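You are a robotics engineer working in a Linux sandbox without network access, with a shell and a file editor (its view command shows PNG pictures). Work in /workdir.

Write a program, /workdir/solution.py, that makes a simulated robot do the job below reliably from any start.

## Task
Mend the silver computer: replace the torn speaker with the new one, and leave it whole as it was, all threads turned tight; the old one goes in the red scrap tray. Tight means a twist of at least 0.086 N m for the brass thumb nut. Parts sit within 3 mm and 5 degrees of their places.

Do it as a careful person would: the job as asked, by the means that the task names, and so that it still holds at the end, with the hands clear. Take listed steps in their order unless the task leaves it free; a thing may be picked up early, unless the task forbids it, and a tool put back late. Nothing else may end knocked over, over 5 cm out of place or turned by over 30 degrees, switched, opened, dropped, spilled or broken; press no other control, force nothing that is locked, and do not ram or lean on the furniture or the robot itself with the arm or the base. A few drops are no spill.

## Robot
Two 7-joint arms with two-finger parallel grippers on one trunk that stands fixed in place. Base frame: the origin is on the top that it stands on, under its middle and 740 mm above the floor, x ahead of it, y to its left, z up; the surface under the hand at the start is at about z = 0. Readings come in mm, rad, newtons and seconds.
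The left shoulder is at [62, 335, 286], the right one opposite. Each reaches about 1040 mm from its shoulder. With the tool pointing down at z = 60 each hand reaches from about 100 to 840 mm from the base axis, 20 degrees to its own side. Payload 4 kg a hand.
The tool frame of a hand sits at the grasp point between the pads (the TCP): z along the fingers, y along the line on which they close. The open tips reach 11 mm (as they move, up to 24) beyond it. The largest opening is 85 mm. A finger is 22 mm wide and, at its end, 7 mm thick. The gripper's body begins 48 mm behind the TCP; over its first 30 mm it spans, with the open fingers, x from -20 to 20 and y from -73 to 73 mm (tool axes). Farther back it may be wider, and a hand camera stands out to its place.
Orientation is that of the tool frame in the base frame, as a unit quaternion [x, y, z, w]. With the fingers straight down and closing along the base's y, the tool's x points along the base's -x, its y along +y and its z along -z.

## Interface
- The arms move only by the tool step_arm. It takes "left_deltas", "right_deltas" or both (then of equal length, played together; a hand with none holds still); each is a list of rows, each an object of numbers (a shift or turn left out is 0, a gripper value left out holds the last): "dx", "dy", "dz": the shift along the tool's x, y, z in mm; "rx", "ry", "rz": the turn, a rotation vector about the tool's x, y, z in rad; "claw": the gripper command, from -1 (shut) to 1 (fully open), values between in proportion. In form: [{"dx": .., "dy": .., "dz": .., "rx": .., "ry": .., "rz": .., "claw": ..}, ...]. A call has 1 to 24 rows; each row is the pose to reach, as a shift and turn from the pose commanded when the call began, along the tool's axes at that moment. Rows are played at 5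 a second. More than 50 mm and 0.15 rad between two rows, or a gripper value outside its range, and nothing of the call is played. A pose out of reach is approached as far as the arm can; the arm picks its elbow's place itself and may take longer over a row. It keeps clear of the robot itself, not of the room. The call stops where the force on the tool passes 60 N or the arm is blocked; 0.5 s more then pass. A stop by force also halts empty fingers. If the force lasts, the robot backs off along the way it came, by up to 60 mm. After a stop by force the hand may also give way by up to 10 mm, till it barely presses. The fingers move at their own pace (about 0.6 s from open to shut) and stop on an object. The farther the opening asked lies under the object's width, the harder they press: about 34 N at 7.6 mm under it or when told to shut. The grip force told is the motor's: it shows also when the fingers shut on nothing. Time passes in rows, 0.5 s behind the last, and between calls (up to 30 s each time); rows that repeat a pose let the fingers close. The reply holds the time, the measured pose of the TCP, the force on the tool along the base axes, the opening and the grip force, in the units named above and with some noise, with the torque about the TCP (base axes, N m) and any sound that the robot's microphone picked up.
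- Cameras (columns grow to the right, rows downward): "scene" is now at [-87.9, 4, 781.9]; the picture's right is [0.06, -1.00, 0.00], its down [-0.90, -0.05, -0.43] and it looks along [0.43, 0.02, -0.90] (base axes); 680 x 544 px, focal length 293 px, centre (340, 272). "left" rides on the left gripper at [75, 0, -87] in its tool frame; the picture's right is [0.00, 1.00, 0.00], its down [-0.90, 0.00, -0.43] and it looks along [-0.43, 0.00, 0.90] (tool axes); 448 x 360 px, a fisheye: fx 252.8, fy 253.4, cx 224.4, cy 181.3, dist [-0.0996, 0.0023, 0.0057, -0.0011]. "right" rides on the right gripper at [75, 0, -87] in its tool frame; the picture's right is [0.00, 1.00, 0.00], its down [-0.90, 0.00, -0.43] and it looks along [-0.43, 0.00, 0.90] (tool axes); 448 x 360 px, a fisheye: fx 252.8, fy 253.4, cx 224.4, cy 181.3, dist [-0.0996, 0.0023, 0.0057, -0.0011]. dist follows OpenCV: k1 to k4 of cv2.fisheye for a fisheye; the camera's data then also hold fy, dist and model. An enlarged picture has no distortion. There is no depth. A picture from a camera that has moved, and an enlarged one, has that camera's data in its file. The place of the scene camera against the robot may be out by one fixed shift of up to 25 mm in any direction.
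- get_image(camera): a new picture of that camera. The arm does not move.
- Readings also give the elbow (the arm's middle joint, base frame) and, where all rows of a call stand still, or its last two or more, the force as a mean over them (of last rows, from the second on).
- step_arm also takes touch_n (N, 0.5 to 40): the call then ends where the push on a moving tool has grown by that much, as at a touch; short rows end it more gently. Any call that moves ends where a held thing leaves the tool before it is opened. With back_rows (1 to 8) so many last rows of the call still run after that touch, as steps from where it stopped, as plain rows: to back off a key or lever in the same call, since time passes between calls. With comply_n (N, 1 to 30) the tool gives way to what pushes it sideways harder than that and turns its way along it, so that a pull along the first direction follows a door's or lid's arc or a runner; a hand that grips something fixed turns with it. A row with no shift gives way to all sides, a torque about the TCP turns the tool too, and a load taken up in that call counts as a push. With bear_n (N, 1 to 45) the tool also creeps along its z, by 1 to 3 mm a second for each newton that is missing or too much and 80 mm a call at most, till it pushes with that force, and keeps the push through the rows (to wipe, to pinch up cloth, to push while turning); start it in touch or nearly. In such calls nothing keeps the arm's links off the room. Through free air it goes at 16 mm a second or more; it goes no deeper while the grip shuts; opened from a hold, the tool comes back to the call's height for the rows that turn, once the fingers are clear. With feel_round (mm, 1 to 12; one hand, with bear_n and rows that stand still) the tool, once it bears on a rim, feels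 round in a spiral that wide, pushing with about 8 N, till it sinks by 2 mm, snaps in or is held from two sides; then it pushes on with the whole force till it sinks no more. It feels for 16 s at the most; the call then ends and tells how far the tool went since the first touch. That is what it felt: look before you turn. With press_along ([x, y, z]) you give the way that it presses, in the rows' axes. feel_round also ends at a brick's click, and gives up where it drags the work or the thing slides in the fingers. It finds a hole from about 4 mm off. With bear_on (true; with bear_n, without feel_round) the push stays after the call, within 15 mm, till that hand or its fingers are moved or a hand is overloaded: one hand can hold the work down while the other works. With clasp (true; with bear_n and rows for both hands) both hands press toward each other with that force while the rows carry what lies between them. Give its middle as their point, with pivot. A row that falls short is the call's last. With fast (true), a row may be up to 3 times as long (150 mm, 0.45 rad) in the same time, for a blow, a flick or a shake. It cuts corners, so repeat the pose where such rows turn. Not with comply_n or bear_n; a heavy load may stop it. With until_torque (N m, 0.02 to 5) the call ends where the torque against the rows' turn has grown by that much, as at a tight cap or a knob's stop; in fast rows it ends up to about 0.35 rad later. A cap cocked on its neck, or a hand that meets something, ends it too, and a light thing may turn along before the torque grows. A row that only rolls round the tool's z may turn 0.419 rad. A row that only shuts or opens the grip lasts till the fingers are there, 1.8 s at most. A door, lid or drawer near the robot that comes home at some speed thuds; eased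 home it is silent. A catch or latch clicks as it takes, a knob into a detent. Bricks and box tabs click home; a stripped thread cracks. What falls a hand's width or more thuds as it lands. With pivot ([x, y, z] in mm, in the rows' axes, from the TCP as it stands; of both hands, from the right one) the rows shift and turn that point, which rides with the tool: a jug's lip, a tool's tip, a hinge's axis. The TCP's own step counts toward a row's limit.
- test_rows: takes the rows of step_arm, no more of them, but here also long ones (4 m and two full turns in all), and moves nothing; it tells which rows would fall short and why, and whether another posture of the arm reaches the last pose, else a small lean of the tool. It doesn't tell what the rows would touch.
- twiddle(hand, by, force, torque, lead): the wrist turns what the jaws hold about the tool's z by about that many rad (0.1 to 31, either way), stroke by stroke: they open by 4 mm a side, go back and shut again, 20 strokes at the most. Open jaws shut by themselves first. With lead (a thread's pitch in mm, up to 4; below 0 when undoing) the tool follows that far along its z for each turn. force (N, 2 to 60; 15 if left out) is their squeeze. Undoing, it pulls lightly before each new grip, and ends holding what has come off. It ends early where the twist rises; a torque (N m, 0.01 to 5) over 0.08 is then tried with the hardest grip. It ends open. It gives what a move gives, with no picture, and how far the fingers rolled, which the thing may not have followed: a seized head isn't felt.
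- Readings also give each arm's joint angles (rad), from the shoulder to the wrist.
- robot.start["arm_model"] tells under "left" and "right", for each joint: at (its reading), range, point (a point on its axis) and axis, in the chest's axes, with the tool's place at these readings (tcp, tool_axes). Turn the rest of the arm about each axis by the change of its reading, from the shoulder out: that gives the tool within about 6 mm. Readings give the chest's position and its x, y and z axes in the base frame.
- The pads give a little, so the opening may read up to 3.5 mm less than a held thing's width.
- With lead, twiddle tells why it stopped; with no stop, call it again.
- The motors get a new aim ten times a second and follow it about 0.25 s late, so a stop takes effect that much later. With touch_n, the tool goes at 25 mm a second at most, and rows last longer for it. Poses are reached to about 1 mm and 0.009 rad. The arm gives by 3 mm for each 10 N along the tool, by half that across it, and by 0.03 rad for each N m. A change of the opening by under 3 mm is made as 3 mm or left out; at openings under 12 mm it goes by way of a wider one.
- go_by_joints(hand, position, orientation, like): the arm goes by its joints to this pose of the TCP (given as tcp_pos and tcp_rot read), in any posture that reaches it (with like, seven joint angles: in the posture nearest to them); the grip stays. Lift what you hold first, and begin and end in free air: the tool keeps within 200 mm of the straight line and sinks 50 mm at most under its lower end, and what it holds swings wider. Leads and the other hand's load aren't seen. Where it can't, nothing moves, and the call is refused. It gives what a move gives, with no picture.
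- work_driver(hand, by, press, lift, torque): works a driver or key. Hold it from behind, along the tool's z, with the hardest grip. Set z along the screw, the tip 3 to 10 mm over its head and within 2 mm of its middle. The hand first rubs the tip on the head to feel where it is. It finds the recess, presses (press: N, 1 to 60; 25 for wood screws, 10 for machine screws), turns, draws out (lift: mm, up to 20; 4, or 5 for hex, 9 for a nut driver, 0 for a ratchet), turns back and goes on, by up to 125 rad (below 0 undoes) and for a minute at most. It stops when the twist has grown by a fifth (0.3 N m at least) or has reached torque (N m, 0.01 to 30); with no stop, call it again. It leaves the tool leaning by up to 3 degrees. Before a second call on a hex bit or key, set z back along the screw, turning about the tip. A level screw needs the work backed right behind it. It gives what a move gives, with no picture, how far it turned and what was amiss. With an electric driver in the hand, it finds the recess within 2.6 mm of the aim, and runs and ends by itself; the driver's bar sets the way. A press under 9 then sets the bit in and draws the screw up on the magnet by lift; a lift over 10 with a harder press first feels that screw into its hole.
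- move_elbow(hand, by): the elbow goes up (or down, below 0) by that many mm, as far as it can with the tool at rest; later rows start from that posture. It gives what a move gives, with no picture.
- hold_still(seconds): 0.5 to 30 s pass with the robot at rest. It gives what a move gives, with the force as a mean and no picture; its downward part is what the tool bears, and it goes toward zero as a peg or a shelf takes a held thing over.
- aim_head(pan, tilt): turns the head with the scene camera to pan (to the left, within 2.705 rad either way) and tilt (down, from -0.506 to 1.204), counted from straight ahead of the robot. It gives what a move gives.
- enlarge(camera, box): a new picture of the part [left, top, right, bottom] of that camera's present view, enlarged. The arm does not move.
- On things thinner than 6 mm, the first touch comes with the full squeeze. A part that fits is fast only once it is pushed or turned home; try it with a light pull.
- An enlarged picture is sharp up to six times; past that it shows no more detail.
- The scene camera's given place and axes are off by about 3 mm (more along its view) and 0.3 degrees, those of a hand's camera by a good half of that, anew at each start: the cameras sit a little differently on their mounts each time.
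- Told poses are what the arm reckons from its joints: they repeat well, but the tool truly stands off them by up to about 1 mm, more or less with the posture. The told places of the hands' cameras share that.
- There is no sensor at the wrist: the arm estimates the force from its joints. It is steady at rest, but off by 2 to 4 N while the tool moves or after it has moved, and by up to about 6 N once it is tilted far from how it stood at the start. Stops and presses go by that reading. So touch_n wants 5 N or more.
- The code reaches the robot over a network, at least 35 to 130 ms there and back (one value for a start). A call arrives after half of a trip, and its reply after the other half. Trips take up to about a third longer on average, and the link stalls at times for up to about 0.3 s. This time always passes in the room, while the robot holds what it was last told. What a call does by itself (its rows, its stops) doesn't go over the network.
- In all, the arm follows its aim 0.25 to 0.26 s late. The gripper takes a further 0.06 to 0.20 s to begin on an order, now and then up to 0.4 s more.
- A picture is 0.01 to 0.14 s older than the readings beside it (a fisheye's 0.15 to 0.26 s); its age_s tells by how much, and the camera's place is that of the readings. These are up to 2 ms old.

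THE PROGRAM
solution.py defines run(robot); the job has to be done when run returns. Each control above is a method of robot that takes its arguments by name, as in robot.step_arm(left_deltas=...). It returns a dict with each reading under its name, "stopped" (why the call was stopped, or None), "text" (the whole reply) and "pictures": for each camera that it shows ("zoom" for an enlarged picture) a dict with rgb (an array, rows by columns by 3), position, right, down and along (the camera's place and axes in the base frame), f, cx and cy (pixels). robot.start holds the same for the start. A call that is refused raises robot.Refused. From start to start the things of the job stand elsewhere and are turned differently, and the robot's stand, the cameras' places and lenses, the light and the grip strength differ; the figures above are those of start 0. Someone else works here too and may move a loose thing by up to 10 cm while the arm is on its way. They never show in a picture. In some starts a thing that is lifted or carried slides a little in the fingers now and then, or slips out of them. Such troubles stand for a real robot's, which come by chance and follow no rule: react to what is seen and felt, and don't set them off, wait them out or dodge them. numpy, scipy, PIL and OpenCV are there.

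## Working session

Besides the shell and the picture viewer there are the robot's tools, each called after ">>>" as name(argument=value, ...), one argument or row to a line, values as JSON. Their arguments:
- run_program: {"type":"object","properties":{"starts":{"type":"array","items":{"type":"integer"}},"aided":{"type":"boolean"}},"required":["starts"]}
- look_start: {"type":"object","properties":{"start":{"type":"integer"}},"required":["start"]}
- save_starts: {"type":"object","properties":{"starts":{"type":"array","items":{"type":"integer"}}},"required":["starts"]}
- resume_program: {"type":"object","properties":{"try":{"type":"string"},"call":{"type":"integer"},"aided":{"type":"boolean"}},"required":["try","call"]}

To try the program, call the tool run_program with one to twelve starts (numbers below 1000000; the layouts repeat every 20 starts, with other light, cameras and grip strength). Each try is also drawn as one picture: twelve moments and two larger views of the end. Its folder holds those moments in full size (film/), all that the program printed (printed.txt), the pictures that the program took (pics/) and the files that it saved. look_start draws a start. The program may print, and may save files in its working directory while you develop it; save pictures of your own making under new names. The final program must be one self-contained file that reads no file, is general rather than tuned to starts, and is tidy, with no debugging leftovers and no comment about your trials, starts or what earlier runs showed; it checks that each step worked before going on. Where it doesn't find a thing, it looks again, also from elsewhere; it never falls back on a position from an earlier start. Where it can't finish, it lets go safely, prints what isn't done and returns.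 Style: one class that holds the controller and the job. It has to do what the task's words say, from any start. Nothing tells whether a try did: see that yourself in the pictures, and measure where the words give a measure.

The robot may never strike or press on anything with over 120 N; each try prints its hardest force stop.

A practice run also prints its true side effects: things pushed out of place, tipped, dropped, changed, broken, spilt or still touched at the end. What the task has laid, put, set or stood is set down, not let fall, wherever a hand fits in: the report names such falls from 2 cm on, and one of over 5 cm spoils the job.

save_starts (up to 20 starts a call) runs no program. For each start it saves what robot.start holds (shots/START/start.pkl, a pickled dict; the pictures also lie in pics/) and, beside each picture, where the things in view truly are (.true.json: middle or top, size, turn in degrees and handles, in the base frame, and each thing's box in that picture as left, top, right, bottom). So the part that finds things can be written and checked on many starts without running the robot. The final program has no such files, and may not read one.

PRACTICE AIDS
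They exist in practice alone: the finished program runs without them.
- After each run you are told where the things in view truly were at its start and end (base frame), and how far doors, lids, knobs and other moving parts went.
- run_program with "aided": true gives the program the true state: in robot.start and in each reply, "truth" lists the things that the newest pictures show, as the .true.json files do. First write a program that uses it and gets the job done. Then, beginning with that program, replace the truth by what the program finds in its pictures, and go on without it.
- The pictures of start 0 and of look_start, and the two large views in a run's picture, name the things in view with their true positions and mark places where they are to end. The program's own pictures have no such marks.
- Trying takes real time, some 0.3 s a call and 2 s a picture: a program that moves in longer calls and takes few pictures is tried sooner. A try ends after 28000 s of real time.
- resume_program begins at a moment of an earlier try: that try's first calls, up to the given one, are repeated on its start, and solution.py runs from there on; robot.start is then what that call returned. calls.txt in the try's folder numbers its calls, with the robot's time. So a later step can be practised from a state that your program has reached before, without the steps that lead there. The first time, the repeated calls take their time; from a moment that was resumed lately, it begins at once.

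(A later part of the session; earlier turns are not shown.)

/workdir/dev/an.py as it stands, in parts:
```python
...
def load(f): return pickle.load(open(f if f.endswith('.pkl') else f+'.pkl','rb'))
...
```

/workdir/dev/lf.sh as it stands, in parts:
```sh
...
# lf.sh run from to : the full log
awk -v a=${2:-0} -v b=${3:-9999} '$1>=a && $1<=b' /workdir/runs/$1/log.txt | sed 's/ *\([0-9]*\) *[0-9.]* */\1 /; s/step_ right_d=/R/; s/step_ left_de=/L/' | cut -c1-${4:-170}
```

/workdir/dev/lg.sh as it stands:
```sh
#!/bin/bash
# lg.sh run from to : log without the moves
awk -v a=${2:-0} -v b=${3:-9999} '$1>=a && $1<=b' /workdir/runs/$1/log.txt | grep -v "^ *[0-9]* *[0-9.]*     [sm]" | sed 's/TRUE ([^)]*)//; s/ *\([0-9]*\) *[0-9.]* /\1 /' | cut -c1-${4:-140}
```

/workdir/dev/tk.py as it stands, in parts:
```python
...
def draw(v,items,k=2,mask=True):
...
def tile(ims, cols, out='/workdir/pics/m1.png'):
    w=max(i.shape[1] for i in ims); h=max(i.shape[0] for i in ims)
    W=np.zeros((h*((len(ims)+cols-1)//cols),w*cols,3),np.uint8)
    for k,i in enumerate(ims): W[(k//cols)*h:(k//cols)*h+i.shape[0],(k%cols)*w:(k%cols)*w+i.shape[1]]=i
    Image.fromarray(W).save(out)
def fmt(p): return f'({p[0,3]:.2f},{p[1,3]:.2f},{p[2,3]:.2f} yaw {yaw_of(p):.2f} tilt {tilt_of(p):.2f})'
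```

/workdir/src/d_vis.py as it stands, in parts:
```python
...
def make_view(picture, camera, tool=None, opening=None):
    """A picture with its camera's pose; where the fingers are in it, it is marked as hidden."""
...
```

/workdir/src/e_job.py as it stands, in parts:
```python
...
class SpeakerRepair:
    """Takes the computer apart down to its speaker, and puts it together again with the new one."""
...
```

>>> run_program(
  starts=[1,18,8,5,6,4],
  aided=true,
)

```text
start 1: the program ran to its end; ended at 1036 s after 453 calls; force stops 0; side effects: none; picture: runs/021_start1/film.png
truly, at the start (base frame, mm): new speaker middle [173.0, -146.0, 14.0], turned 160.0 degrees; speaker bracket middle [201.0, 130.0, 30.0], turned -90.0 degrees; brass thumb nut middle [153.0, 130.0, 33.0], turned -90.0 degrees; brass thumb nut middle [249.0, 130.0, 33.0], turned -90.0 degrees; green speaker guard middle [216.0, 61.0, 23.0], turned -90.0 degrees; white speaker link middle [237.0, 183.0, 30.0], turned -90.0 degrees; torn speaker middle [203.0, 115.0, 20.0], turned -90.0 degrees; red scrap tray top [386.0, -141.0, 12.0], turned -90.0 degrees; red scrap tray middle [386.0, -141.0, 18.0], turned -90.0 degrees; speaker leaflet middle [567.0, 170.0, 133.0], turned -90.0 degrees; silver computer middle [259.0, 189.0, 22.0], turned -90.0 degrees; repair work board middle [301.0, 159.0, 4.0], turned -90.0 degrees
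truly, at the end (base frame, mm): new speaker middle [204.0, 114.0, 20.0], turned -90.0 degrees; speaker bracket middle [202.0, 129.0, 30.0], turned -90.0 degrees; green speaker guard middle [217.0, 61.0, 23.0], turned -90.0 degrees; white speaker link middle [238.0, 183.0, 30.0], turned -90.0 degrees; torn speaker middle [381.0, -140.0, 18.0], turned -90.0 degrees; red scrap tray top [386.0, -141.0, 12.0], turned -90.0 degrees; red scrap tray middle [386.0, -141.0, 18.0], turned -90.0 degrees; purple cloth middle [325.0, 710.0, 14.0], its own corners [[208.0, 761.0, 12.0], [230.0, 651.0, 1.0], [376.0, 612.0, 1.0], [414.0, 821.0, 1.0]], 34% lying open
Trouble: the guard does not come away.
Trouble: the guard does not come away.
Trouble: the new speaker is not where it was.
Trouble: the link does not sit in its seat.
Trouble: the link does not come away.
Trouble: row 9 steps farther than a row can; nothing moved.
Trouble: row 9 steps farther than a row can; nothing moved.
Trouble: row 9 steps farther than a row can; nothing moved.
Trouble: row 9 steps farther than a row can; nothing moved.
Trouble: row 9 steps farther than a row can; nothing moved.
Trouble: row 9 steps farther than a row can; nothing moved.
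Trouble: row 9 steps farther than a row can; nothing moved.
Trouble: row 9 steps farther than a row can; nothing moved.
Trouble: row 9 steps farther than a row can; nothing moved.
Trouble: row 9 steps farther than a row can; nothing moved.
Not done: fit the link.
calls 453 real 1287

start 18: the program ran to its end; ended at 1328 s after 543 calls; force stops 0; side effects: none; picture: runs/021_start18/film.png
truly, at the start (base frame, mm): new speaker middle [172.0, -198.0, 14.0], turned 78.0 degrees; speaker bracket middle [201.0, 80.0, 30.0], turned -90.0 degrees; brass thumb nut middle [153.0, 80.0, 33.0], turned -90.0 degrees; brass thumb nut middle [249.0, 80.0, 33.0], turned -90.0 degrees; green speaker guard middle [216.0, 11.0, 23.0], turned -90.0 degrees; white speaker link middle [237.0, 133.0, 30.0], turned -90.0 degrees; torn speaker middle [203.0, 65.0, 20.0], turned -90.0 degrees; red scrap tray top [386.0, -191.0, 12.0], turned -90.0 degrees; red scrap tray middle [386.0, -191.0, 18.0], turned -90.0 degrees; speaker leaflet middle [574.0, 117.0, 133.0], turned -90.0 degrees; repair work board middle [301.0, 109.0, 4.0], turned -90.0 degrees; silver computer middle [259.0, 139.0, 22.0], turned -90.0 degrees
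truly, at the end (base frame, mm): new speaker middle [199.0, 76.0, 20.0], turned -91.0 degrees; speaker bracket middle [197.0, 91.0, 30.0], turned -91.0 degrees; brass thumb nut middle [149.0, 93.0, 33.0], turned 84.0 degrees; brass thumb nut middle [245.0, 90.0, 33.0], turned 139.0 degrees; green speaker guard middle [211.0, 22.0, 23.0], turned -91.0 degrees; white speaker link middle [235.0, 143.0, 30.0], turned -91.0 degrees; torn speaker middle [381.0, -188.0, 18.0], turned -90.0 degrees; red scrap tray top [386.0, -190.0, 12.0], turned -90.0 degrees; red scrap tray middle [386.0, -190.0, 18.0], turned -90.0 degrees; purple cloth middle [325.0, 660.0, 14.0], its own corners [[207.0, 711.0, 12.0], [230.0, 602.0, 1.0], [376.0, 562.0, 1.0], [414.0, 771.0, 1.0]], 34% lying open; speaker leaflet middle [574.0, 117.0, 133.0], turned -90.0 degrees
Trouble: the computer is not where it was.
Trouble: the new speaker is not where it was.
Trouble: the new speaker is not where it was.
Trouble: the new speaker is not where it was.
Trouble: the new speaker is not where it was.
Trouble: the new speaker is not where it was.
Trouble: the new speaker is not where it was.
Trouble: the new speaker is not where it was.
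Trouble: the new speaker is not where it was.
Trouble: the new speaker is not where it was.
Trouble: the new speaker is not where it was.
Trouble: the new speaker is not where it was.
The speaker is replaced.
calls 543 real 1598

start 8: the program ran to its end; ended at 1036 s after 386 calls; force stops 0; side effects: none; picture: runs/021_start8/film.png
truly, at the start (base frame, mm): new speaker middle [241.0, -181.0, 14.0], turned -11.0 degrees; speaker bracket middle [251.0, 130.0, 30.0], turned -90.0 degrees; brass thumb nut middle [203.0, 130.0, 33.0], turned -90.0 degrees; brass thumb nut middle [299.0, 130.0, 33.0], turned -90.0 degrees; green speaker guard middle [266.0, 61.0, 23.0], turned -90.0 degrees; white speaker link middle [287.0, 183.0, 30.0], turned -90.0 degrees; torn speaker middle [253.0, 115.0, 20.0], turned -90.0 degrees; red scrap tray top [436.0, -141.0, 12.0], turned -90.0 degrees; speaker leaflet middle [617.0, 170.0, 133.0], turned -90.0 degrees; silver computer middle [309.0, 189.0, 22.0], turned -90.0 degrees; repair work board middle [351.0, 159.0, 4.0], turned -90.0 degrees; red scrap tray middle [436.0, -141.0, 18.0], turned -90.0 degrees
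truly, at the end (base frame, mm): new speaker middle [255.0, 114.0, 20.0], turned -90.0 degrees; speaker bracket middle [253.0, 129.0, 30.0], turned -90.0 degrees; brass thumb nut middle [205.0, 129.0, 33.0], turned 35.0 degrees; brass thumb nut middle [301.0, 130.0, 33.0], turned 176.0 degrees; green speaker guard middle [268.0, 61.0, 23.0], turned -90.0 degrees; white speaker link middle [288.0, 183.0, 30.0], turned -90.0 degrees; torn speaker middle [431.0, -138.0, 18.0], turned -90.0 degrees; red scrap tray top [436.0, -141.0, 12.0], turned -90.0 degrees; red scrap tray middle [436.0, -141.0, 18.0], turned -90.0 degrees; purple cloth middle [375.0, 710.0, 14.0], its own corners [[257.0, 761.0, 12.0], [280.0, 652.0, 1.0], [426.0, 612.0, 1.0], [464.0, 821.0, 1.0]], 34% lying open
Trouble: the bracket does not go into its seat.
The speaker is replaced.
calls 386 real 1238

start 5: the program ran to its end; ended at 1098 s after 487 calls; force stops 0; side effects: none; picture: runs/021_start5/film.png
truly, at the start (base frame, mm): new speaker middle [249.0, -177.0, 14.0], turned -71.0 degrees; speaker bracket middle [251.0, 80.0, 30.0], turned -90.0 degrees; brass thumb nut middle [203.0, 80.0, 33.0], turned -90.0 degrees; brass thumb nut middle [299.0, 80.0, 33.0], turned -90.0 degrees; green speaker guard middle [266.0, 11.0, 23.0], turned -90.0 degrees; white speaker link middle [287.0, 133.0, 30.0], turned -90.0 degrees; torn speaker middle [253.0, 65.0, 20.0], turned -90.0 degrees; red scrap tray top [436.0, -191.0, 12.0], turned -90.0 degrees; speaker leaflet middle [623.0, 106.0, 133.0], turned -90.0 degrees; red scrap tray middle [436.0, -191.0, 18.0], turned -90.0 degrees; silver computer middle [309.0, 139.0, 22.0], turned -90.0 degrees; repair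 work board middle [351.0, 109.0, 4.0], turned -90.0 degrees
truly, at the end (base frame, mm): new speaker middle [253.0, 64.0, 20.0], turned -90.0 degrees; speaker bracket middle [251.0, 79.0, 30.0], turned -90.0 degrees; brass thumb nut middle [203.0, 80.0, 33.0], turned 83.0 degrees; brass thumb nut middle [299.0, 80.0, 33.0], turned 136.0 degrees; green speaker guard middle [266.0, 11.0, 23.0], turned -90.0 degrees; white speaker link middle [288.0, 133.0, 30.0], turned -90.0 degrees; torn speaker middle [430.0, -190.0, 18.0], turned -89.0 degrees; red scrap tray top [436.0, -191.0, 12.0], turned -90.0 degrees; red scrap tray middle [436.0, -191.0, 18.0], turned -90.0 degrees; purple cloth middle [375.0, 660.0, 14.0], its own corners [[257.0, 711.0, 12.0], [280.0, 602.0, 1.0], [426.0, 562.0, 1.0], [464.0, 771.0, 1.0]], 34% lying open; speaker leaflet middle [623.0, 106.0, 133.0], turned -90.0 degrees
Trouble: the guard does not come away.
Trouble: the guard does not come away.
Trouble: the link does not sit in its seat.
Trouble: the link does not go into its seat.
Trouble: the link does not sit in its seat.
Trouble: the link does not come away.
Trouble: the fingers met something on the way to the link.
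Trouble: the fingers met something on the way to the link.
Trouble: the link is not where it was.
Trouble: the fingers met something on the way to the link.
Trouble: the link does not come away.
Trouble: the right hand did not get where it was to go.
Trouble: the right hand did not get where it was to go.
Trouble: the right hand did not get where it was to go.
Trouble: the right hand did not get where it was to go.
Not done: fit the link.
calls 487 real 1398

start 6: the program ran to its end; ended at 1638 s after 668 calls; force stops 0; side effects: none; picture: runs/021_start6/film.png
truly, at the start (base frame, mm): new speaker middle [198.0, -134.0, 14.0], turned -71.0 degrees; speaker bracket middle [251.0, 130.0, 30.0], turned -90.0 degrees; brass thumb nut middle [203.0, 130.0, 33.0], turned -90.0 degrees; brass thumb nut middle [299.0, 130.0, 33.0], turned -90.0 degrees; green speaker guard middle [266.0, 61.0, 23.0], turned -90.0 degrees; white speaker link middle [287.0, 183.0, 30.0], turned -90.0 degrees; torn speaker middle [253.0, 115.0, 20.0], turned -90.0 degrees; red scrap tray top [436.0, -141.0, 12.0], turned -90.0 degrees; red scrap tray middle [436.0, -141.0, 18.0], turned -90.0 degrees; speaker leaflet middle [617.0, 170.0, 133.0], turned -90.0 degrees; silver computer middle [309.0, 189.0, 22.0], turned -90.0 degrees; repair work board middle [351.0, 159.0, 4.0], turned -90.0 degrees
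truly, at the end (base frame, mm): new speaker middle [256.0, 116.0, 20.0], turned -90.0 degrees; speaker bracket middle [253.0, 131.0, 30.0], turned -91.0 degrees; brass thumb nut middle [205.0, 131.0, 33.0], turned 83.0 degrees; brass thumb nut middle [501.0, -303.0, 5.0], turned -67.0 degrees; green speaker guard middle [587.0, -233.0, 6.0], turned -90.0 degrees; white speaker link middle [497.0, -359.0, 4.0], turned -90.0 degrees; torn speaker middle [432.0, -139.0, 18.0], turned -89.0 degrees; red scrap tray top [437.0, -141.0, 12.0], turned -90.0 degrees; red scrap tray middle [437.0, -141.0, 18.0], turned -90.0 degrees; purple cloth middle [375.0, 710.0, 14.0], its own corners [[257.0, 761.0, 12.0], [280.0, 652.0, 1.0], [426.0, 612.0, 1.0], [464.0, 821.0, 1.0]], 34% lying open
Trouble: the far thumb nut slipped out of the fingers.
Trouble: the fingers met something on the way to the far thumb nut.
Trouble: the thread of the far thumb nut does not catch.
Trouble: the thread of the far thumb nut does not catch.
Trouble: the thread of the far thumb nut does not catch.
Trouble: the thread of the far thumb nut does not catch.
Trouble: the thread of the far thumb nut does not catch.
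Trouble: the thread of the far thumb nut does not catch.
Trouble: the thread of the far thumb nut does not catch.
Trouble: the far thumb nut is not where it was.
Trouble: the thread of the far thumb nut does not catch.
Trouble: the thread of the far thumb nut does not catch.
Trouble: the thread of the far thumb nut does not catch.
Trouble: the thread of the far thumb nut does not catch.
Not done: fit the far thumb nut; tighten the far thumb nut; fit the guard; fit the link.
calls 668 real 2585

start 4: the program ran to its end; ended at 965 s after 381 calls; force stops 0; side effects: pressed on wallx- with the arm or base; picture: runs/021_start4/film.png
truly, at the start (base frame, mm): new speaker middle [153.0, -98.0, 14.0], turned -74.0 degrees; speaker bracket middle [201.0, 180.0, 30.0], turned -90.0 degrees; brass thumb nut middle [153.0, 180.0, 33.0], turned -90.0 degrees; brass thumb nut middle [249.0, 180.0, 33.0], turned -90.0 degrees; green speaker guard middle [216.0, 111.0, 23.0], turned -90.0 degrees; white speaker link middle [237.0, 233.0, 30.0], turned -90.0 degrees; torn speaker middle [203.0, 165.0, 20.0], turned -90.0 degrees; red scrap tray top [386.0, -91.0, 12.0], turned -90.0 degrees; speaker leaflet middle [575.0, 245.0, 133.0], turned -88.0 degrees; red scrap tray middle [386.0, -91.0, 18.0], turned -90.0 degrees; purple cloth middle [325.0, 760.0, 14.0], its own corners [[208.0, 811.0, 12.0], [230.0, 701.0, 1.0], [376.0, 662.0, 1.0], [414.0, 871.0, 1.0]], 34% lying open; silver computer middle [259.0, 239.0, 22.0], turned -90.0 degrees; repair work board middle [301.0, 209.0, 4.0], turned -90.0 degrees
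truly, at the end (base frame, mm): new speaker middle [202.0, 166.0, 20.0], turned -90.0 degrees; speaker bracket middle [200.0, 181.0, 30.0], turned -91.0 degrees; brass thumb nut middle [152.0, 181.0, 33.0], turned 93.0 degrees; green speaker guard middle [214.0, 112.0, 23.0], turned -90.0 degrees; white speaker link middle [444.0, -312.0, 4.0], turned -90.0 degrees; torn speaker middle [380.0, -88.0, 18.0], turned -90.0 degrees; red scrap tray top [386.0, -91.0, 12.0], turned -90.0 degrees; red scrap tray middle [386.0, -91.0, 18.0], turned -90.0 degrees; purple cloth middle [325.0, 760.0, 14.0], its own corners [[208.0, 811.0, 12.0], [230.0, 701.0, 1.0], [376.0, 662.0, 1.0], [414.0, 871.0, 1.0]], 34% lying open; speaker leaflet middle [575.0, 245.0, 133.0], turned -88.0 degrees
Trouble: the new speaker is not where it was.
Trouble: the right hand was stopped on its way.
Trouble: the right hand was stopped on its way.
Trouble: the hand is caught.
Trouble: the link does not go into its seat.
Trouble: the right hand was stopped on its way.
Trouble: the right hand was stopped on its way.
Trouble: the right hand was stopped on its way.
Trouble: the right hand was stopped on its way.
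Trouble: the right hand was stopped on its way.
Trouble: the right hand was stopped on its way.
Trouble: the right hand was stopped on its way.
Trouble: the right hand was stopped on its way.
Trouble: the right hand was stopped on its way.
Not done: fit the link.
calls 381 real 1182
```

```bash
cd /workdir; sed -i 's/s\/step_ left_de=\/L\//s\/step_ left_de=\/L\/; s\/stopped in row \\([0-9]*\\) ([a-z]* hand)\/S\\1\/; s\/ J[-0-9,]*\/\//' dev/lf.sh; cat dev/lf.sh; grep -h -o "TOUCH.*" runs/021_start8/log.txt | sed 's/[0-9.]\+/N/g' | sort | uniq -c; dev/lf.sh 021_start1 22 50 220
```

```text
#!/bin/bash
# lf.sh run from to : the full log
awk -v a=${2:-0} -v b=${3:-9999} '$1>=a && $1<=b' /workdir/runs/$1/log.txt | sed 's/ *\([0-9]*\) *[0-9.]* */\1 /; s/step_ right_d=/R/; s/step_ left_de=/L/; s/stopped in row \([0-9]*\) ([a-z]* hand)/S\1/; s/ J[-0-9,]*//' | cut -c1-${4:-170}
     23 TOUCH now lies on the row's line, as far along as the tool got
22 v3 spot computer (200.2,131.2,0.2 y-0.1 t0.0) seen 0.96 match 0.83 TRUE (201.0,130.0,0.0 y-0.0 t0.0) tilt 0 ERR -0.8 1.2 0.2 -0.1
23 move_ hand=right by=300 (181.2,129.7,84.8 y179.7 t0.4) F [1.2, -1.1, 0.2] o 85.2 sw-10 ey-71 right hand out of reach, approached as far as the arm can: row 1
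24 R8 (208.2,126.9,138.5 y-124.5 t0.3) F [0.0, 1.0, 0.1] o 85.2 sw-1 ey-110 
25 R7 (225.0,125.1,169.7 y-89.8 t0.2) F [1.1, -0.4, -0.5] o 85.2 sw5 ey-132 
27 R6 (295.6,55.5,169.6 y-89.9 t0.2) F [-1.0, 0.4, 0.5] o 85.2 sw4 ey-175 
28 v5 sight new speaker NOT FOUND 
28 cpu 0.9
28 v5 sight scrap tray NOT FOUND 
28 cpu 0.4
29 R8 (275.4,-105.0,171.0 y-89.9 t0.2) F [-0.6, 1.0, 0.1] o 85.2 sw2 ey-279 
31 R6 (344.2,-175.2,170.1 y-89.9 t0.2) F [-1.1, 0.1, -0.2] o 85.2 sw1 ey-292 
32 v7 sight new speaker (172.2,-146.1,5.5 y-110.4 t1.2) seen 1.00 match 0.82 TRUE (173.0,-146.0,8.0 y-110.0 t0.0) tilt 0 ERR -0.7 0.0 -2.5 -0.4
32 cpu 1.6
32 v7 sight scrap tray NOT FOUND 
32 cpu 0.4
33 R5 (396.2,-124.4,169.6 y-89.9 t0.3) F [0.0, -1.2, -0.3] o 85.2 sw1 ey-258 
35 R6 (464.6,-195.1,169.6 y-89.9 t0.2) F [-0.3, 0.1, 0.4] o 85.2 sw0 ey-279 
36 v9 sight scrap tray (386.6,-140.2,8.2 y-0.3 t0.1) seen 1.00 match 0.81 TRUE (386.0,-141.0,8.0 y-0.0 t0.0) tilt 0 ERR 0.6 0.8 0.2 -0.3
36 cpu 0.5
36 ===== take_off link real 67
37 R18 (237.4,182.6,72.9 y-90.2 t0.3) F [0.7, -0.5, 0.7] o 42.4 sw1 ey-50 
38 v10 spot computer (200.7,131.0,0.1 y-0.2 t0.0) seen 0.47 match 0.84 TRUE (201.0,130.0,0.0 y-0.0 t0.0) tilt 0 ERR -0.3 1.0 0.1 -0.2
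39 R3 touch_n=8 (236.9,184.2,62.7 y-90.0 t0.3) F [0.6, -0.8, 0.1] o 42.4 sw1 ey-44 
40 R8 touch_n=6 (236.9,184.4,51.5 y-90.2 t0.3) F [0.6, -0.2, 1.3] o 42.4 sw1 ey-40 
40 lower gap 0.6 off [-0.   0.6]
41 R1 (236.8,184.3,51.5 y-90.2 t0.3) F [0.0, -0.7, 1.6] o 32.0 sw1 ey-40 
42 R7 touch_n=12 (236.6,184.3,63.6 y-90.2 t0.3) F [1.1, -0.7, -0.6] o 32.0 sw1 ey-45 heard: pop
43 R2 touch_n=15 (236.9,184.5,73.3 y-90.2 t0.3) F [1.1, -0.3, -0.6] o 32.0 sw1 ey-49 
44 R22 (444.1,-359.4,72.7 y-90.1 t0.3) F [-1.4, 0.7, -0.3] o 32.0 sw4 ey-367 
45 v11 load link (444.2,-359.8,46.4 y-0.1 t0.9) seen 0.69 match 1.00 TRUE (444.0,-360.0,47.0 y-0.0 t0.0) tilt 0 ERR 0.2 0.1 -0.6 -0.1
45 in hand [-0.8  0.   0.8] [ 0.   1.1 -0.1]
46 R7 touch_n=8 (445.3,-359.3,38.9 y-90.2 t0.9) F [2.1, -1.8, 1.8] o 32.0 sw3 ey-364 
47 R13 touch_n=6 (445.2,-359.5,25.7 y-90.2 t0.9) F [-0.4, -1.1, 1.9] o 32.0 sw3 ey-364 S11: TOUCH now lies on the row's line, as far along as the tool got
47 lower gap -0.6 off [ 0.4 -0.2]
48 R1 (445.2,-359.5,25.6 y-90.2 t0.9) F [-0.3, -1.0, 1.5] o 42.0 sw3 ey-364 
49 R10 touch_n=15 (444.7,-359.6,72.4 y-90.2 t0.9) F [0.5, -0.5, -2.6] o 42.0 sw3 ey-364 
50 v12 spot link (444.9,-360.2,-0.1 y-0.1 t0.0) seen 1.00 match 1.00 TRUE (445.0,-361.0,0.0 y-0.0 t0.0) tilt 0 ERR -0.1 0.8 -0.1 -0.1
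50 ===== take_off guard real 102
```

```bash
cd /workdir; n=$(grep "===== fit link" runs/021_start1/log.txt | awk '{print $1}'); dev/lf.sh 021_start1 $((n+10)) $((n+52)) 200
```

```text
418 R3 touch_n=10 (237.5,184.0,62.3 y-89.8 t0.8) F [0.9, 1.6, 0.7] o 32.0 sw6 ey-48 
419 R11 touch_n=8 (237.7,183.8,52.3 y-89.9 t0.6) F [1.2, -0.5, 2.9] o 32.0 sw6 ey-44 S11: TOUCH now lies on the row's line, as far along as the tool got
419 lower gap 2.0 off [-0.1  0.8]
420 R1 (237.7,183.8,52.2 y-89.8 t0.8) F [1.3, -0.1, 2.0] o 42.0 sw6 ey-44 
421 R5 touch_n=15 (237.5,184.1,73.0 y-89.9 t0.6) F [0.3, 0.7, -1.6] o 42.0 sw6 ey-53 
422 v58 spot link (237.6,184.8,27.7 y1.2 t0.1) seen 1.00 match 0.83 TRUE (238.0,183.0,27.0 y-0.0 t0.0) tilt 0 ERR -0.4 1.8 0.7 1.2
422 v58 spot computer (201.5,130.7,-0.0 y-0.1 t0.2) seen 0.46 match 0.72 TRUE (202.0,130.0,0.0 y-0.0 t0.0) tilt 0 ERR -0.5 0.7 -0.0 -0.1
423 R3 (237.5,184.0,72.7 y-89.9 t0.2) F [0.9, 0.4, 0.0] o 0.0 sw6 ey-55 
424 R1 touch_n=8 (237.5,184.0,69.3 y-89.9 t0.0) F [0.0, -1.3, 0.3] o 0.0 sw6 ey-54 
425 R10 touch_n=6 (237.4,184.0,59.3 y-89.9 t0.2) F [0.2, -0.8, 2.2] o 0.0 sw6 ey-49 S10: TOUCH now lies on the row's line, as far along as the tool got
425 lower gap 1.7 off [-0.2  0.4]
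426 R19 touch_n=22 (237.1,183.7,58.1 y-89.9 t0.0) F [1.1, -0.4, 1.4] o 0.0 sw6 ey-49 heard: snap|S14: TOUCH now lies on the row's line, as far along as the tool got
427 R3 touch_n=15 (237.2,183.9,73.5 y-89.9 t0.2) F [1.1, -1.2, -1.2] o 0.0 sw6 ey-56 
428 R1 (237.2,184.1,73.1 y-89.9 t0.3) F [0.7, -0.3, -0.2] o 42.4 sw6 ey-54 
429 v59 spot link (237.5,184.4,26.9 y0.4 t0.2) seen 1.00 match 0.86 TRUE (238.0,183.0,26.0 y-0.0 t0.0) tilt 0 ERR -0.5 1.3 0.9 0.4
429 v59 spot computer (201.6,130.7,0.2 y-0.1 t0.2) seen 0.46 match 0.72 TRUE (202.0,130.0,0.0 y-0.0 t0.0) tilt 0 ERR -0.4 0.7 0.2 -0.1
429 !!!!! RuntimeError('the link does not sit in its seat')
429 hold right (0.0,0.0,25.5 y-90.0 t0.0) 31.6 misses 0
430 R3 (237.2,185.0,73.3 y-89.8 t0.2) F [0.9, 0.0, -0.1] o 42.4 sw6 ey-55 
431 v60 spot link (237.4,184.5,26.9 y0.7 t0.2) seen 1.00 match 0.91 TRUE (238.0,183.0,26.0 y-0.0 t0.0) tilt 0 ERR -0.6 1.5 0.9 0.7
432 R2 touch_n=8 (237.1,184.7,64.6 y-89.4 t0.2) F [1.4, -0.5, 1.5] o 42.4 sw6 ey-52 
433 R9 touch_n=6 (237.2,184.9,53.0 y-89.4 t0.2) F [1.1, 0.0, 1.8] o 42.4 sw6 ey-47 
433 lower gap 0.6 off [-0.3  0.5]
434 R1 (237.6,185.2,52.9 y-89.5 t0.4) F [2.1, -0.1, 1.4] o 32.0 sw6 ey-47 
435 R6 touch_n=12 (237.6,185.2,52.9 y-89.4 t0.4) F [1.9, 1.2, 0.2] o 32.0 sw6 ey-47 S5: TOUCH now lies on the row's line, as far along as the tool got
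436 R1 (237.6,184.8,52.7 y-89.4 t0.5) F [0.6, 0.2, 1.8] o 42.0 sw7 ey-48 
436 !!!!! RuntimeError('the link does not come away')
437 R5 touch_n=15 (237.9,184.7,73.1 y-89.4 t0.5) F [1.0, -0.9, -1.4] o 42.0 sw7 ey-57 
438 R6 (202.6,200.3,169.7 y-89.9 t0.0) F [2.3, 1.1, -1.5] o 85.2 sw7 ey-81 
440 R6 (272.4,128.9,169.8 y-89.9 t0.0) F [0.2, 1.3, -0.9] o 85.2 sw6 ey-130 
441 v62 sight link (329.1,348.4,31.4 y83.2 t13.0) seen 1.00 match 0.95 TRUE (238.0,183.0,26.0 y-0.0 t0.0) tilt 0 ERR 91.0 166.3 5.4 83.2
441 cpu 4.5
441 hold right (0.0,0.0,27.5 y-180.0 t0.0) 15.8 misses 0
442 !!!!! Refused('row 9 steps farther than a row can; nothing moved')
442 hold right (0.0,0.0,27.5 y-180.0 t0.0) 15.8 misses 0
443 !!!!! Refused('row 9 steps farther than a row can; nothing moved')
443 hold right (0.0,0.0,27.5 y-180.0 t0.0) 15.8 misses 0
444 !!!!! Refused('row 9 steps farther than a row can; nothing moved')
444 hold right (0.0,0.0,27.5 y-180.0 t0.0) 15.8 misses 0
445 !!!!! Refused('row 9 steps farther than a row can; nothing moved')
445 hold right (0.0,0.0,27.5 y-180.0 t0.0) 15.8 misses 0
446 !!!!! Refused('row 9 steps farther than a row can; nothing moved')
446 hold right (0.0,0.0,27.5 y-180.0 t0.0) 15.8 misses 0
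447 !!!!! Refused('row 9 steps farther than a row can; nothing moved')
447 hold right (0.0,0.0,27.5 y-180.0 t0.0) 15.8 misses 0
448 !!!!! Refused('row 9 steps farther than a row can; nothing moved')
448 hold right (0.0,0.0,27.5 y-180.0 t0.0) 15.8 misses 0
449 !!!!! Refused('row 9 steps farther than a row can; nothing moved')
449 hold right (0.0,0.0,27.5 y-180.0 t0.0) 15.8 misses 0
450 !!!!! Refused('row 9 steps farther than a row can; nothing moved')
450 hold right (0.0,0.0,27.5 y-180.0 t0.0) 15.8 misses 0
451 !!!!! Refused('row 9 steps farther than a row can; nothing moved')
451 ===== clear_hands real 1283
452 R3 (272.4,128.9,169.8 y-89.9 t0.0) F [0.1, 1.3, -1.0] o 85.2 sw6 ey-130 
453 R19 (519.3,-280.7,220.6 y-89.9 t0.0) F [1.1, 0.4, 0.3] o 85.2 sw2 ey-322 
```

```bash
cd /workdir; dev/lf.sh 021_start1 51 76 170 | grep -v cpu; echo; dev/lg.sh 021_start18 0 30 170| grep -v cpu;  n=$(grep "===== fit new" runs/021_start18/log.txt | awk '{print $1}'); dev/lg.sh 021_start18 $n $((n+50)) 170| grep -v cpu
```

```text
51 R19 (216.1,83.5,73.1 y-90.3 t0.3) F [0.0, -1.8, 0.0] o 68.8 sw2 ey-104 
52 v13 spot computer (201.3,130.4,-0.2 y-0.2 t0.1) seen 0.86 match 0.77 TRUE (201.0,130.0,0.0 y-0.0 t0.0) tilt 0 ERR 0.3 0.4 -0.2 -0.2
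53 R4 touch_n=8 (216.3,81.3,54.5 y-90.3 t0.3) F [-0.9, -2.1, 2.6] o 68.8 sw2 ey-93 
54 R8 touch_n=6 (216.5,81.5,43.2 y-90.3 t0.3) F [0.9, -0.4, 0.5] o 68.8 sw2 ey-86 
54 lower gap 0.4 off [ 0.4 -0.4]
55 R1 (216.1,81.2,43.3 y-90.3 t0.3) F [0.0, -0.5, -1.5] o 57.2 sw2 ey-88 heard: pop
56 R7 touch_n=12 (215.9,80.7,43.4 y-90.2 t0.4) F [0.3, -0.1, -2.2] o 57.2 sw2 ey-89 heard: snap|S5: TOUCH now lies on the row's line, as far along as the tool got
57 R1 (216.2,81.4,44.2 y-90.2 t0.1) F [0.9, 0.3, -1.2] o 69.2 sw2 ey-88 
57 !!!!! RuntimeError('the guard does not come away')
58 R6 touch_n=15 (216.0,81.1,73.9 y-90.2 t0.1) F [1.5, 0.1, -1.8] o 69.2 sw2 ey-107 
59 R6 (181.0,76.1,170.5 y-90.2 t0.1) F [-0.2, -1.3, -0.8] o 85.2 sw3 ey-169 
61 R6 (250.4,5.9,169.6 y-90.2 t0.1) F [-0.4, -0.2, -0.5] o 85.2 sw2 ey-210 
62 v15 sight guard (216.1,61.1,16.4 y-0.1 t0.6) seen 1.00 match 0.98 TRUE (216.0,61.0,17.0 y-0.0 t0.0) tilt 0 ERR 0.1 0.1 -0.6 -0.1
62 hold right (0.0,0.0,26.5 y-90.0 t0.0) 56.8 misses 1
63 R6 (216.0,61.5,73.4 y-89.8 t0.6) F [-0.7, 0.1, 0.6] o 66.0 sw1 ey-114 
64 v16 spot guard (216.2,60.9,16.5 y0.0 t0.6) seen 1.00 match 0.95 TRUE (216.0,61.0,17.0 y-0.0 t0.0) tilt 0 ERR 0.1 -0.1 -0.5 0.0
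65 R4 touch_n=8 (216.5,61.1,55.0 y-89.8 t0.6) F [0.0, -0.8, 1.4] o 66.0 sw2 ey-102 
66 R8 touch_n=6 (216.4,61.3,43.2 y-89.8 t0.6) F [-0.1, -0.4, 1.0] o 66.0 sw2 ey-94 
66 lower gap 0.2 off [0.3 0.1]
67 R1 (215.9,61.3,43.5 y-90.0 t0.6) F [0.7, -1.5, 1.3] o 56.8 sw2 ey-95 
68 R7 touch_n=12 (215.7,61.5,44.8 y-89.8 t0.6) F [0.0, -0.6, -0.3] o 56.8 sw2 ey-96 heard: pop|S5: TOUCH now lies on the row's line, as far along as the tool got
69 R1 (215.7,61.5,44.8 y-89.8 t0.6) F [0.0, -0.6, -0.3] o 66.0 sw2 ey-96 
69 !!!!! RuntimeError('the guard does not come away')
70 R6 touch_n=15 (216.0,60.9,72.2 y-89.8 t0.6) F [1.0, -0.2, -1.6] o 66.0 sw2 ey-114 
71 R6 (180.8,76.5,170.2 y-90.0 t0.4) F [2.0, 0.8, -1.8] o 85.2 sw2 ey-166 
73 R6 (250.6,5.4,169.6 y-90.0 t0.2) F [-1.3, 1.2, -0.1] o 85.2 sw2 ey-210 
74 v18 sight guard (215.7,61.3,18.6 y-0.2 t1.5) seen 1.00 match 0.97 TRUE (216.0,61.0,18.0 y-0.0 t0.0) tilt 0 ERR -0.1 0.4 0.6 -0.2
74 hold right (0.0,-25.0,26.5 y-90.0 t0.0) 56.8 misses 2
75 R6 (216.5,37.1,73.0 y-90.3 t1.6) F [-0.5, -0.7, 1.0] o 66.0 sw2 ey-128 
76 v19 spot guard (215.9,61.6,18.2 y0.1 t1.5) seen 1.00 match 0.97 TRUE (216.0,61.0,18.0 y-0.0 t0.0) tilt 0 ERR 0.1 0.6 0.2 0.1

0 ===== survey real 0
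10 v1 sight computer (199.7,82.4,0.2 y-0.3 t0.0) seen 1.00 match 0.56  tilt 0 ERR -1.3 2.4 0.2 -0.3
14 v2 spot computer NOT FOUND  tilt 0 ERR -1.3 2.4 0.0 -0.3
14 !!!!! RuntimeError('the computer is not where it was')
20 v4 sight computer (199.8,82.8,0.3 y-0.2 t0.0) seen 1.00 match 0.62  tilt 0 ERR -1.2 2.8 0.3 -0.2
23 v5 spot computer (205.9,78.7,3.0 y0.0 t0.0) seen 0.94 match 0.60  tilt 0 ERR 4.9 -1.3 3.0 0.0
28 v6 spot computer (204.1,81.0,2.4 y-0.0 t0.0) seen 0.96 match 0.84  tilt 0 ERR 3.1 1.0 2.4 -0.0
203 v28 spot torn speaker (380.9,-183.8,12.5 y0.1 t0.0) seen 0.95 match 0.70  tilt 0 ERR -0.1 4.2 0.5 0.1
203 ===== fit new speaker real 492
207 v29 spot computer (197.4,87.2,-3.3 y-0.4 t0.1) seen 0.37 match 0.68  tilt 0 ERR -2.6 5.2 -3.3 -0.4
207   hold left (14.1,-43.0,26.1 y-90.5 t0.0) 43 misses 0
211 v30 spot new speaker NOT FOUND  tilt 0 ERR 0.4 4.0 0.0 -1.0
211 !!!!! RuntimeError('the new speaker is not where it was')
219 v32 sight new speaker (171.3,-193.8,6.6 y167.0 t0.7) seen 1.00 match 0.86  tilt 0 ERR 0.4 4.2 -1.4 -1.0
223 v33 spot computer (200.0,87.2,0.4 y-0.8 t0.1) seen 0.34 match 0.88  tilt 0 ERR -0.0 5.2 0.4 -0.8
223   hold left (14.1,-43.0,26.1 y-90.5 t0.0) 43 misses 0
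226 v34 spot new speaker NOT FOUND  tilt 0 ERR 0.3 4.2 0.0 -1.0
226 !!!!! RuntimeError('the new speaker is not where it was')
233 v36 sight new speaker (171.3,-193.7,7.0 y167.0 t0.6) seen 1.00 match 0.85  tilt 0 ERR 0.3 4.3 -1.0 -1.0
237 v37 spot computer (199.6,86.4,-0.9 y-0.7 t0.1) seen 0.36 match 0.81  tilt 0 ERR -0.4 4.4 -0.9 -0.7
237   hold left (14.1,-43.0,26.1 y-90.5 t0.0) 43 misses 0
240 v38 spot new speaker NOT FOUND  tilt 0 ERR 0.3 4.3 0.0 -1.0
240 !!!!! RuntimeError('the new speaker is not where it was')
247 v40 sight new speaker (171.3,-193.7,6.6 y167.1 t0.9) seen 1.00 match 0.86  tilt 0 ERR 0.4 4.3 -1.4 -0.9
251 v41 spot computer (200.8,87.8,-0.1 y-1.2 t0.1) seen 0.36 match 0.75  tilt 0 ERR 0.8 5.8 -0.1 -1.2
251   hold left (14.1,-43.0,26.1 y-90.5 t0.0) 43 misses 0
```

```bash
cd /workdir; n=$(grep -m1 "stopped on its way" runs/021_start4/log.txt | awk '{print $1}'); dev/lf.sh 021_start4 $((n-8)) $((n+22)) 330 | grep -v cpu; grep -m3 -B1 "stopped on its way" runs/021_start4/log.txt | cut -c1-200 | head -3
```

```text
274 R1 (154.1,180.4,55.7 y29.8 t0.0) F [2.2, 0.4, -1.0] o 13.9 sw53 ey-61 
275 R14 until_t=0.2 (153.2,180.4,55.0 y70.0 t0.1) F [-0.6, -2.5, -0.6] o 13.9 sw-32 ey-10 
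276 R1 (153.4,180.5,56.1 y70.0 t0.1) F [0.7, -1.2, -0.7] o 24.0 sw-32 ey-11 
276 ===== tighten near thumb nut real 676
277 twidd hand=right by=14 lead=0.7 force=18 torque=0.14 (153.4,180.5,53.6 y158.1 t0.2) F [1.7, -1.3, -1.2] o 22.1 sw-4 ey-36 fingers rolled: 8.639|strokes: 5|stopped: the twist at the wrist rose to the torque asked for
278 twidd hand=right by=14 lead=0.7 force=18 torque=0.14 (153.3,180.4,53.4 y146.5 t0.3) F [1.7, -0.4, -1.2] o 22.1 sw-6 ey-34 fingers rolled: 0.035|strokes: 2|stopped: the twist at the wrist rose to the torque asked for
279 R4 touch_n=15 (153.4,180.7,73.7 y146.6 t0.2) F [0.6, -0.8, -1.5] o 22.1 sw-7 ey-44 
279 ===== fit far thumb nut real 773
279 hold right (0.0,0.0,26.2 y-90.0 t0.0) 14.5 misses 0
280 R7 (268.5,11.2,73.8 y-165.2 t0.2) F [0.3, -0.5, -0.2] o 24.8 sw3 ey-150 
281 R7 (384.5,-158.4,73.6 y-117.3 t0.1) F [0.6, 0.0, -0.5] o 24.8 sw11 ey-284 
282 R6 (447.9,-251.5,73.4 y-90.0 t0.3) F [0.6, -1.1, -0.3] o 24.8 sw14 ey-357 the right upper arm leant on something, up to 42 N|hardest press of base, trunk or arm so far: 42 N|stops so far: 1|S6: the arm was blocked (upper arm on something outside); the commanded pose is now the measured one
282 !!!!! RuntimeError('the right hand was stopped on its way')
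282 hold right (0.0,0.0,26.2 y-90.0 t0.0) 14.5 misses 0
283 R3 (449.5,-255.6,73.3 y-90.0 t0.3) F [0.9, -0.8, -0.6] o 24.8 sw14 ey-359 hardest press of base, trunk or arm so far: 42 N|stops so far: 1
284 v38 spot far thumb nut (449.8,-255.6,-0.2 y-0.2 t0.0) seen 1.00 match 1.00 TRUE (450.0,-256.0,0.0 y-67.0 t0.0) tilt 0 ERR -0.2 0.4 -0.2 0.0
285 R7 touch_n=8 (449.8,-255.7,38.3 y-90.0 t0.3) F [0.9, 0.0, 0.1] o 24.8 sw14 ey-355 hardest press of base, trunk or arm so far: 42 N|stops so far: 1
286 R9 touch_n=6 (450.1,-255.9,26.2 y-90.0 t0.3) F [0.4, -1.0, 0.1] o 24.8 sw13 ey-352 hardest press of base, trunk or arm so far: 42 N|stops so far: 1
286 lower gap 0.2 off [ 0.3 -0.3]
287 R1 (450.2,-255.8,26.1 y-90.0 t0.2) F [0.7, -1.1, 0.1] o 13.9 sw13 ey-351 hardest press of base, trunk or arm so far: 42 N|stops so far: 1
288 R7 touch_n=12 (450.0,-255.7,38.1 y-90.0 t0.3) F [1.2, -1.3, -0.7] o 13.9 sw14 ey-355 hardest press of base, trunk or arm so far: 42 N|stops so far: 1
289 R7 touch_n=15 (450.2,-255.8,73.4 y-90.0 t0.2) F [1.4, -0.8, -0.9] o 13.9 sw14 ey-363 hardest press of base, trunk or arm so far: 42 N|stops so far: 1
290 move_ hand=right by=300 (449.5,-255.7,72.6 y-90.0 t0.3) F [0.7, -0.4, -0.6] o 13.9 sw9 ey-335 right hand out of reach, approached as far as the arm can: row 1|hardest press of base, trunk or arm so far: 42 N|stops so far: 1
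291 R18 (251.4,181.0,76.0 y-90.1 t0.3) F [2.0, -0.9, -1.5] o 13.9 sw9 ey-64 hardest press of base, trunk or arm so far: 42 N|stops so far: 1
292 v39 load far thumb nut (251.2,180.8,49.5 y-0.0 t1.3) seen 0.66 match 0.94 TRUE (250.0,181.0,50.0 y-67.0 t0.0) tilt 0 ERR 1.3 -0.3 -0.5 0.0
292 in hand [-0.8 -0.1  0.3] [0.  1.2 0. ]
292 v39 spot computer (201.5,180.6,0.1 y-0.2 t0.1) seen 0.68 match 0.82 TRUE (201.0,181.0,0.0 y-0.0 t0.0) tilt 0 ERR 0.5 -0.4 0.1 -0.2
293 R2 touch_n=10 (249.0,181.1,65.9 y-90.4 t1.1) F [0.7, -0.1, -0.7] o 13.9 sw9 ey-55 hardest press of base, trunk or arm so far: 42 N|stops so far: 1
294 R10 touch_n=8 (249.2,181.3,58.8 y-90.4 t1.1) F [0.4, -0.6, 0.7] o 13.7 sw9 ey-52 hardest press of base, trunk or arm so far: 42 N|stops so far: 1|S9: TOUCH now lies on the row's line, as far along as the tool got
294 lower gap 4.2 off [-0.4  0.1]
295 R1 (249.3,181.3,58.8 y-90.4 t1.1) F [0.2, -1.3, 2.7] o 13.7 sw9 ey-52 hardest press of base, trunk or arm so far: 42 N|stops so far: 1
296 R22 (249.3,179.1,58.2 y106.6 t1.5) F [1.3, -3.9, 1.3] o 13.9 sw-21 ey-14 hardest press of base, trunk or arm so far: 42 N|stops so far: 1
297 R5 (248.5,179.4,58.1 y69.8 t1.2) F [-0.8, -1.9, -0.1] o 13.9 sw-29 ey-2 hardest press of base, trunk or arm so far: 42 N|stops so far: 1
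298 R5 touch_n=6 (248.5,179.4,58.1 y69.9 t1.2) F [-0.3, -1.0, -1.5] o 13.9 sw-29 ey-2 hardest press of base, trunk or arm so far: 42 N|stops so far: 1|S4: TOUCH now lies on the row's line, as far along as the tool got
299 R1 (248.5,179.4,58.1 y69.9 t1.2) F [0.1, -0.5, -0.8] o 13.9 sw-29 ey-2 hardest press of base, trunk or arm so far: 42 N|stops so far: 1
300 R1 (249.4,179.7,58.4 y69.9 t1.2) F [0.8, 0.1, -0.4] o 24.0 sw-29 ey-2 hardest press of base, trunk or arm so far: 42 N|stops so far: 1
301 R1 (249.6,180.6,58.3 y69.8 t0.0) F [0.2, -0.2, -0.7] o 24.0 sw-29 ey2 hardest press of base, trunk or arm so far: 42 N|stops so far: 1
302 R14 (249.4,180.9,58.8 y30.0 t0.5) F [1.1, -0.8, 0.2] o 24.0 sw47 ey-94 hardest press of base, trunk or arm so far: 42 N|stops so far: 1
303 R1 (250.0,180.2,58.3 y29.9 t0.2) F [1.9, -2.1, 0.1] o 13.9 sw47 ey-94 hardest press of base, trunk or arm so far: 42 N|stops so far: 1
304 R14 until_t=0.2 (249.2,180.6,57.5 y69.9 t0.2) F [1.8, 0.3, -2.7] o 13.9 sw-57 ey43 hardest press of base, trunk or arm so far: 42 N|stops so far: 1
 282  645.1     step_ right_d=6 (447.9,-251.5,73.4 y-90.0 t0.3) F [0.6, -1.1, -0.3] o 24.8 sw14 ey-357 J-5,34,-23,114,23,36,57 the right upper arm leant on something, up to 42 N|hardest press of base,
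 282  645.1 !!!!! RuntimeError('the right hand was stopped on its way')
--
```

```bash
cd /workdir; dev/lg.sh 019_start18 0 24 170; cat >> dev/tk.py <<'E'
def lv(run,n):
    p=pickle.load(open(f'/workdir/runs/{run}/v{n:03d}.pkl','rb')); v=make_view(p['picture'],p['camera'],p['tool'],p['opening']); v.truth=p['truth']; v.name=f'{run} v{n}'; return v
def fits(run):
    out=[]; f=open(f'/workdir/runs/{run}/fits.pkl','rb')
    while True:
        try: out.append(pickle.load(f))
        except EOFError: return out
class R0: start=pickle.load(open('/workdir/shots/6/start.pkl','rb'))
def job(): return SpeakerRepair(R0)
E
rm -f pics/m1.png; python3 - <<'E'
exec(open('/workdir/dev/tk.py').read())
J=job(); ims=[]
for f in fits('021_start18')[:5]:
    if f['kind']=='spot':
        v=lv('021_start18',f['n']); p=f['fit']['pose'] if f['fit'] else f['before']
        ims.append(draw(v,[(J.computer.shape,p)])); print(f['n'],fmt(v.tool),fmt(v.camera))
tile(ims[:2],2)
E
dev/lf.sh 021_start18 0 30 150 | grep -v cpu | head -40
```

```text
0 ===== survey real 0
5 v0 sight computer (198.8,80.9,0.1 y-0.4 t0.0) seen 0.98 match 0.56  tilt 0 ERR -2.2 0.9 0.1 -0.4
7 v1 spot computer (197.9,78.9,2.6 y-0.0 t0.0) seen 0.95 match 0.85  tilt 0 ERR -3.1 -1.1 2.6 -0.0
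10 v2 spot computer (201.5,79.6,2.8 y-0.0 t0.0) seen 0.97 match 0.87  tilt 0 ERR 0.5 -0.4 2.8 -0.0
12 v3 sight new speaker NOT FOUND 
12 v3 sight scrap tray NOT FOUND 
14 v4 sight new speaker (171.7,-198.2,9.0 y167.0 t0.2) seen 0.96 match 0.81  tilt 0 ERR -0.3 -0.2 1.0 -1.0
14 v4 sight scrap tray (384.4,-190.6,9.3 y0.1 t0.3) seen 0.89 match 1.00  tilt 0 ERR -1.6 0.3 1.3 0.1
14 ===== take_off link real 31
16 v5 spot computer (199.7,80.2,-0.0 y-0.1 t0.0) seen 0.49 match 0.87  tilt 0 ERR -1.3 0.2 -0.0 -0.1
18   lower gap -0.5 off [ 0.4 -0.5]
23 v6 load link (433.6,-366.3,47.1 y0.6 t2.2) seen 0.69 match 1.00  tilt 0 ERR -0.4 -0.5 -0.9 0.6
23       in hand [1.2 0.1 0.4] [ 0.2  2.2 -0.7]
2 (219.50,82.50,85.50 yaw -0.44 tilt 0.38) (143.50,81.59,172.76 yaw -90.54 tilt 25.30)
5 (219.50,82.50,84.50 yaw -0.45 tilt 0.08) (143.20,82.22,171.51 yaw -90.37 tilt 25.49)
6 (186.20,79.00,87.60 yaw 179.92 tilt 0.24) (262.35,79.56,174.74 yaw 90.07 tilt 25.40)
0 ===== survey real 0
1 L3 (440.7,130.8,330.0 y0.1 t0.2) F [0.0, 0.0, 0.0] o 85.2 sw-13 ey322 
2 L8 (425.4,287.3,338.0 y57.4 t0.1) F [0.6, -1.3, -0.8] o 85.2 sw-4 ey344 
3 L8 (409.7,442.7,344.7 y114.3 t0.3) F [-0.8, -2.2, -0.6] o 85.2 sw-1 ey354 
4 L7 (400.9,539.3,350.3 y149.9 t0.3) F [-0.2, -2.0, -0.7] o 85.2 sw1 ey372 
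5 move_ hand=right by=300 (481.5,-252.0,251.2 y-0.0 t0.0) F [-2.7, 1.2, 0.4] o 85.2 sw14 ey-367 right hand out of reach, approached as far as the arm 
6 R9 (336.5,-39.8,204.8 y-50.7 t0.3) F [-1.7, -0.8, -0.5] o 85.2 sw11 ey-266 
7 R9 (225.3,125.0,170.8 y-89.8 t0.3) F [-0.6, 1.3, -1.7] o 85.2 sw9 ey-139 
9 R6 (295.3,54.2,170.0 y-90.2 t0.2) F [-1.7, 1.6, 1.2] o 85.2 sw8 ey-186 
10 v1 sight computer (199.7,82.4,0.2 y-0.3 t0.0) seen 1.00 match 0.56 TRUE (201.0,80.0,0.0 y-0.0 t0.0) tilt 0 ERR -1.3 2.4 0.2 -0.3
11 R8 (248.4,71.9,117.5 y-34.6 t0.2) F [-1.9, 0.9, 0.3] o 85.2 sw17 ey-164 
12 move_ hand=right by=300 (248.7,71.7,117.3 y-34.7 t0.3) F [-2.3, 0.6, 0.2] o 85.2 sw11 ey-155 right hand out of reach, approached as far as the arm 
13 R7 (219.5,82.5,85.5 y-0.3 t0.4) F [-2.9, 1.2, 1.7] o 85.2 sw17 ey-137 
14 v2 spot computer NOT FOUND TRUE (201.0,80.0,0.0 y-0.0 t0.0) tilt 0 ERR -1.3 2.4 0.0 -0.3
14 !!!!! RuntimeError('the computer is not where it was')
15 move_ hand=right by=300 (219.5,82.4,85.5 y-0.3 t0.4) F [-3.1, 0.8, 1.8] o 85.2 sw11 ey-129 right hand out of reach, approached as far as the arm ca
16 R8 (185.8,91.7,136.9 y-55.8 t0.3) F [-1.5, -0.3, -0.1] o 85.2 sw2 ey-139 
17 R7 (164.4,98.0,170.2 y-89.9 t0.3) F [-2.0, 0.8, 0.5] o 85.2 sw-2 ey-148 
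19 R6 (234.4,27.0,170.2 y-89.9 t0.3) F [-3.6, 0.6, -0.6] o 85.2 sw-2 ey-187 
20 v4 sight computer (199.8,82.8,0.3 y-0.2 t0.0) seen 1.00 match 0.62 TRUE (201.0,80.0,0.0 y-0.0 t0.0) tilt 0 ERR -1.2 2.8 0.3 -0.2
21 R8 (226.1,62.1,118.0 y-34.6 t0.1) F [-1.7, 2.1, -2.3] o 85.2 sw4 ey-148 
22 R7 (219.5,82.5,84.5 y-0.3 t0.1) F [-2.3, 0.7, -0.1] o 85.2 sw10 ey-125 
23 v5 spot computer (205.9,78.7,3.0 y0.0 t0.0) seen 0.94 match 0.60 TRUE (201.0,80.0,0.0 y-0.0 t0.0) tilt 0 ERR 4.9 -1.3 3.0 0.0
24 R7 (210.4,81.6,85.6 y-50.4 t0.3) F [-2.0, 2.3, 2.1] o 85.2 sw2 ey-113 
25 R7 (201.2,80.6,86.1 y-100.9 t0.3) F [-1.1, 0.5, 0.5] o 85.2 sw-7 ey-100 
26 R7 (191.6,79.4,87.5 y-151.4 t0.1) F [-1.7, 0.0, 1.6] o 85.2 sw-14 ey-90 
27 R6 (186.2,79.0,87.6 y179.9 t0.3) F [-1.5, 0.7, 1.2] o 85.2 sw-20 ey-81 
28 v6 spot computer (204.1,81.0,2.4 y-0.0 t0.0) seen 0.96 match 0.84 TRUE (201.0,80.0,0.0 y-0.0 t0.0) tilt 0 ERR 3.1 1.0 2.4 -0.0
29 move_ hand=right by=300 (186.4,79.3,87.7 y-180.0 t0.4) F [-2.0, 0.6, 0.4] o 85.2 sw-3 ey-109 right hand out of reach, approached as far as the arm 
30 R8 (209.4,106.9,138.9 y-124.8 t0.3) F [-3.7, 0.6, 0.9] o 85.2 sw5 ey-132 
```

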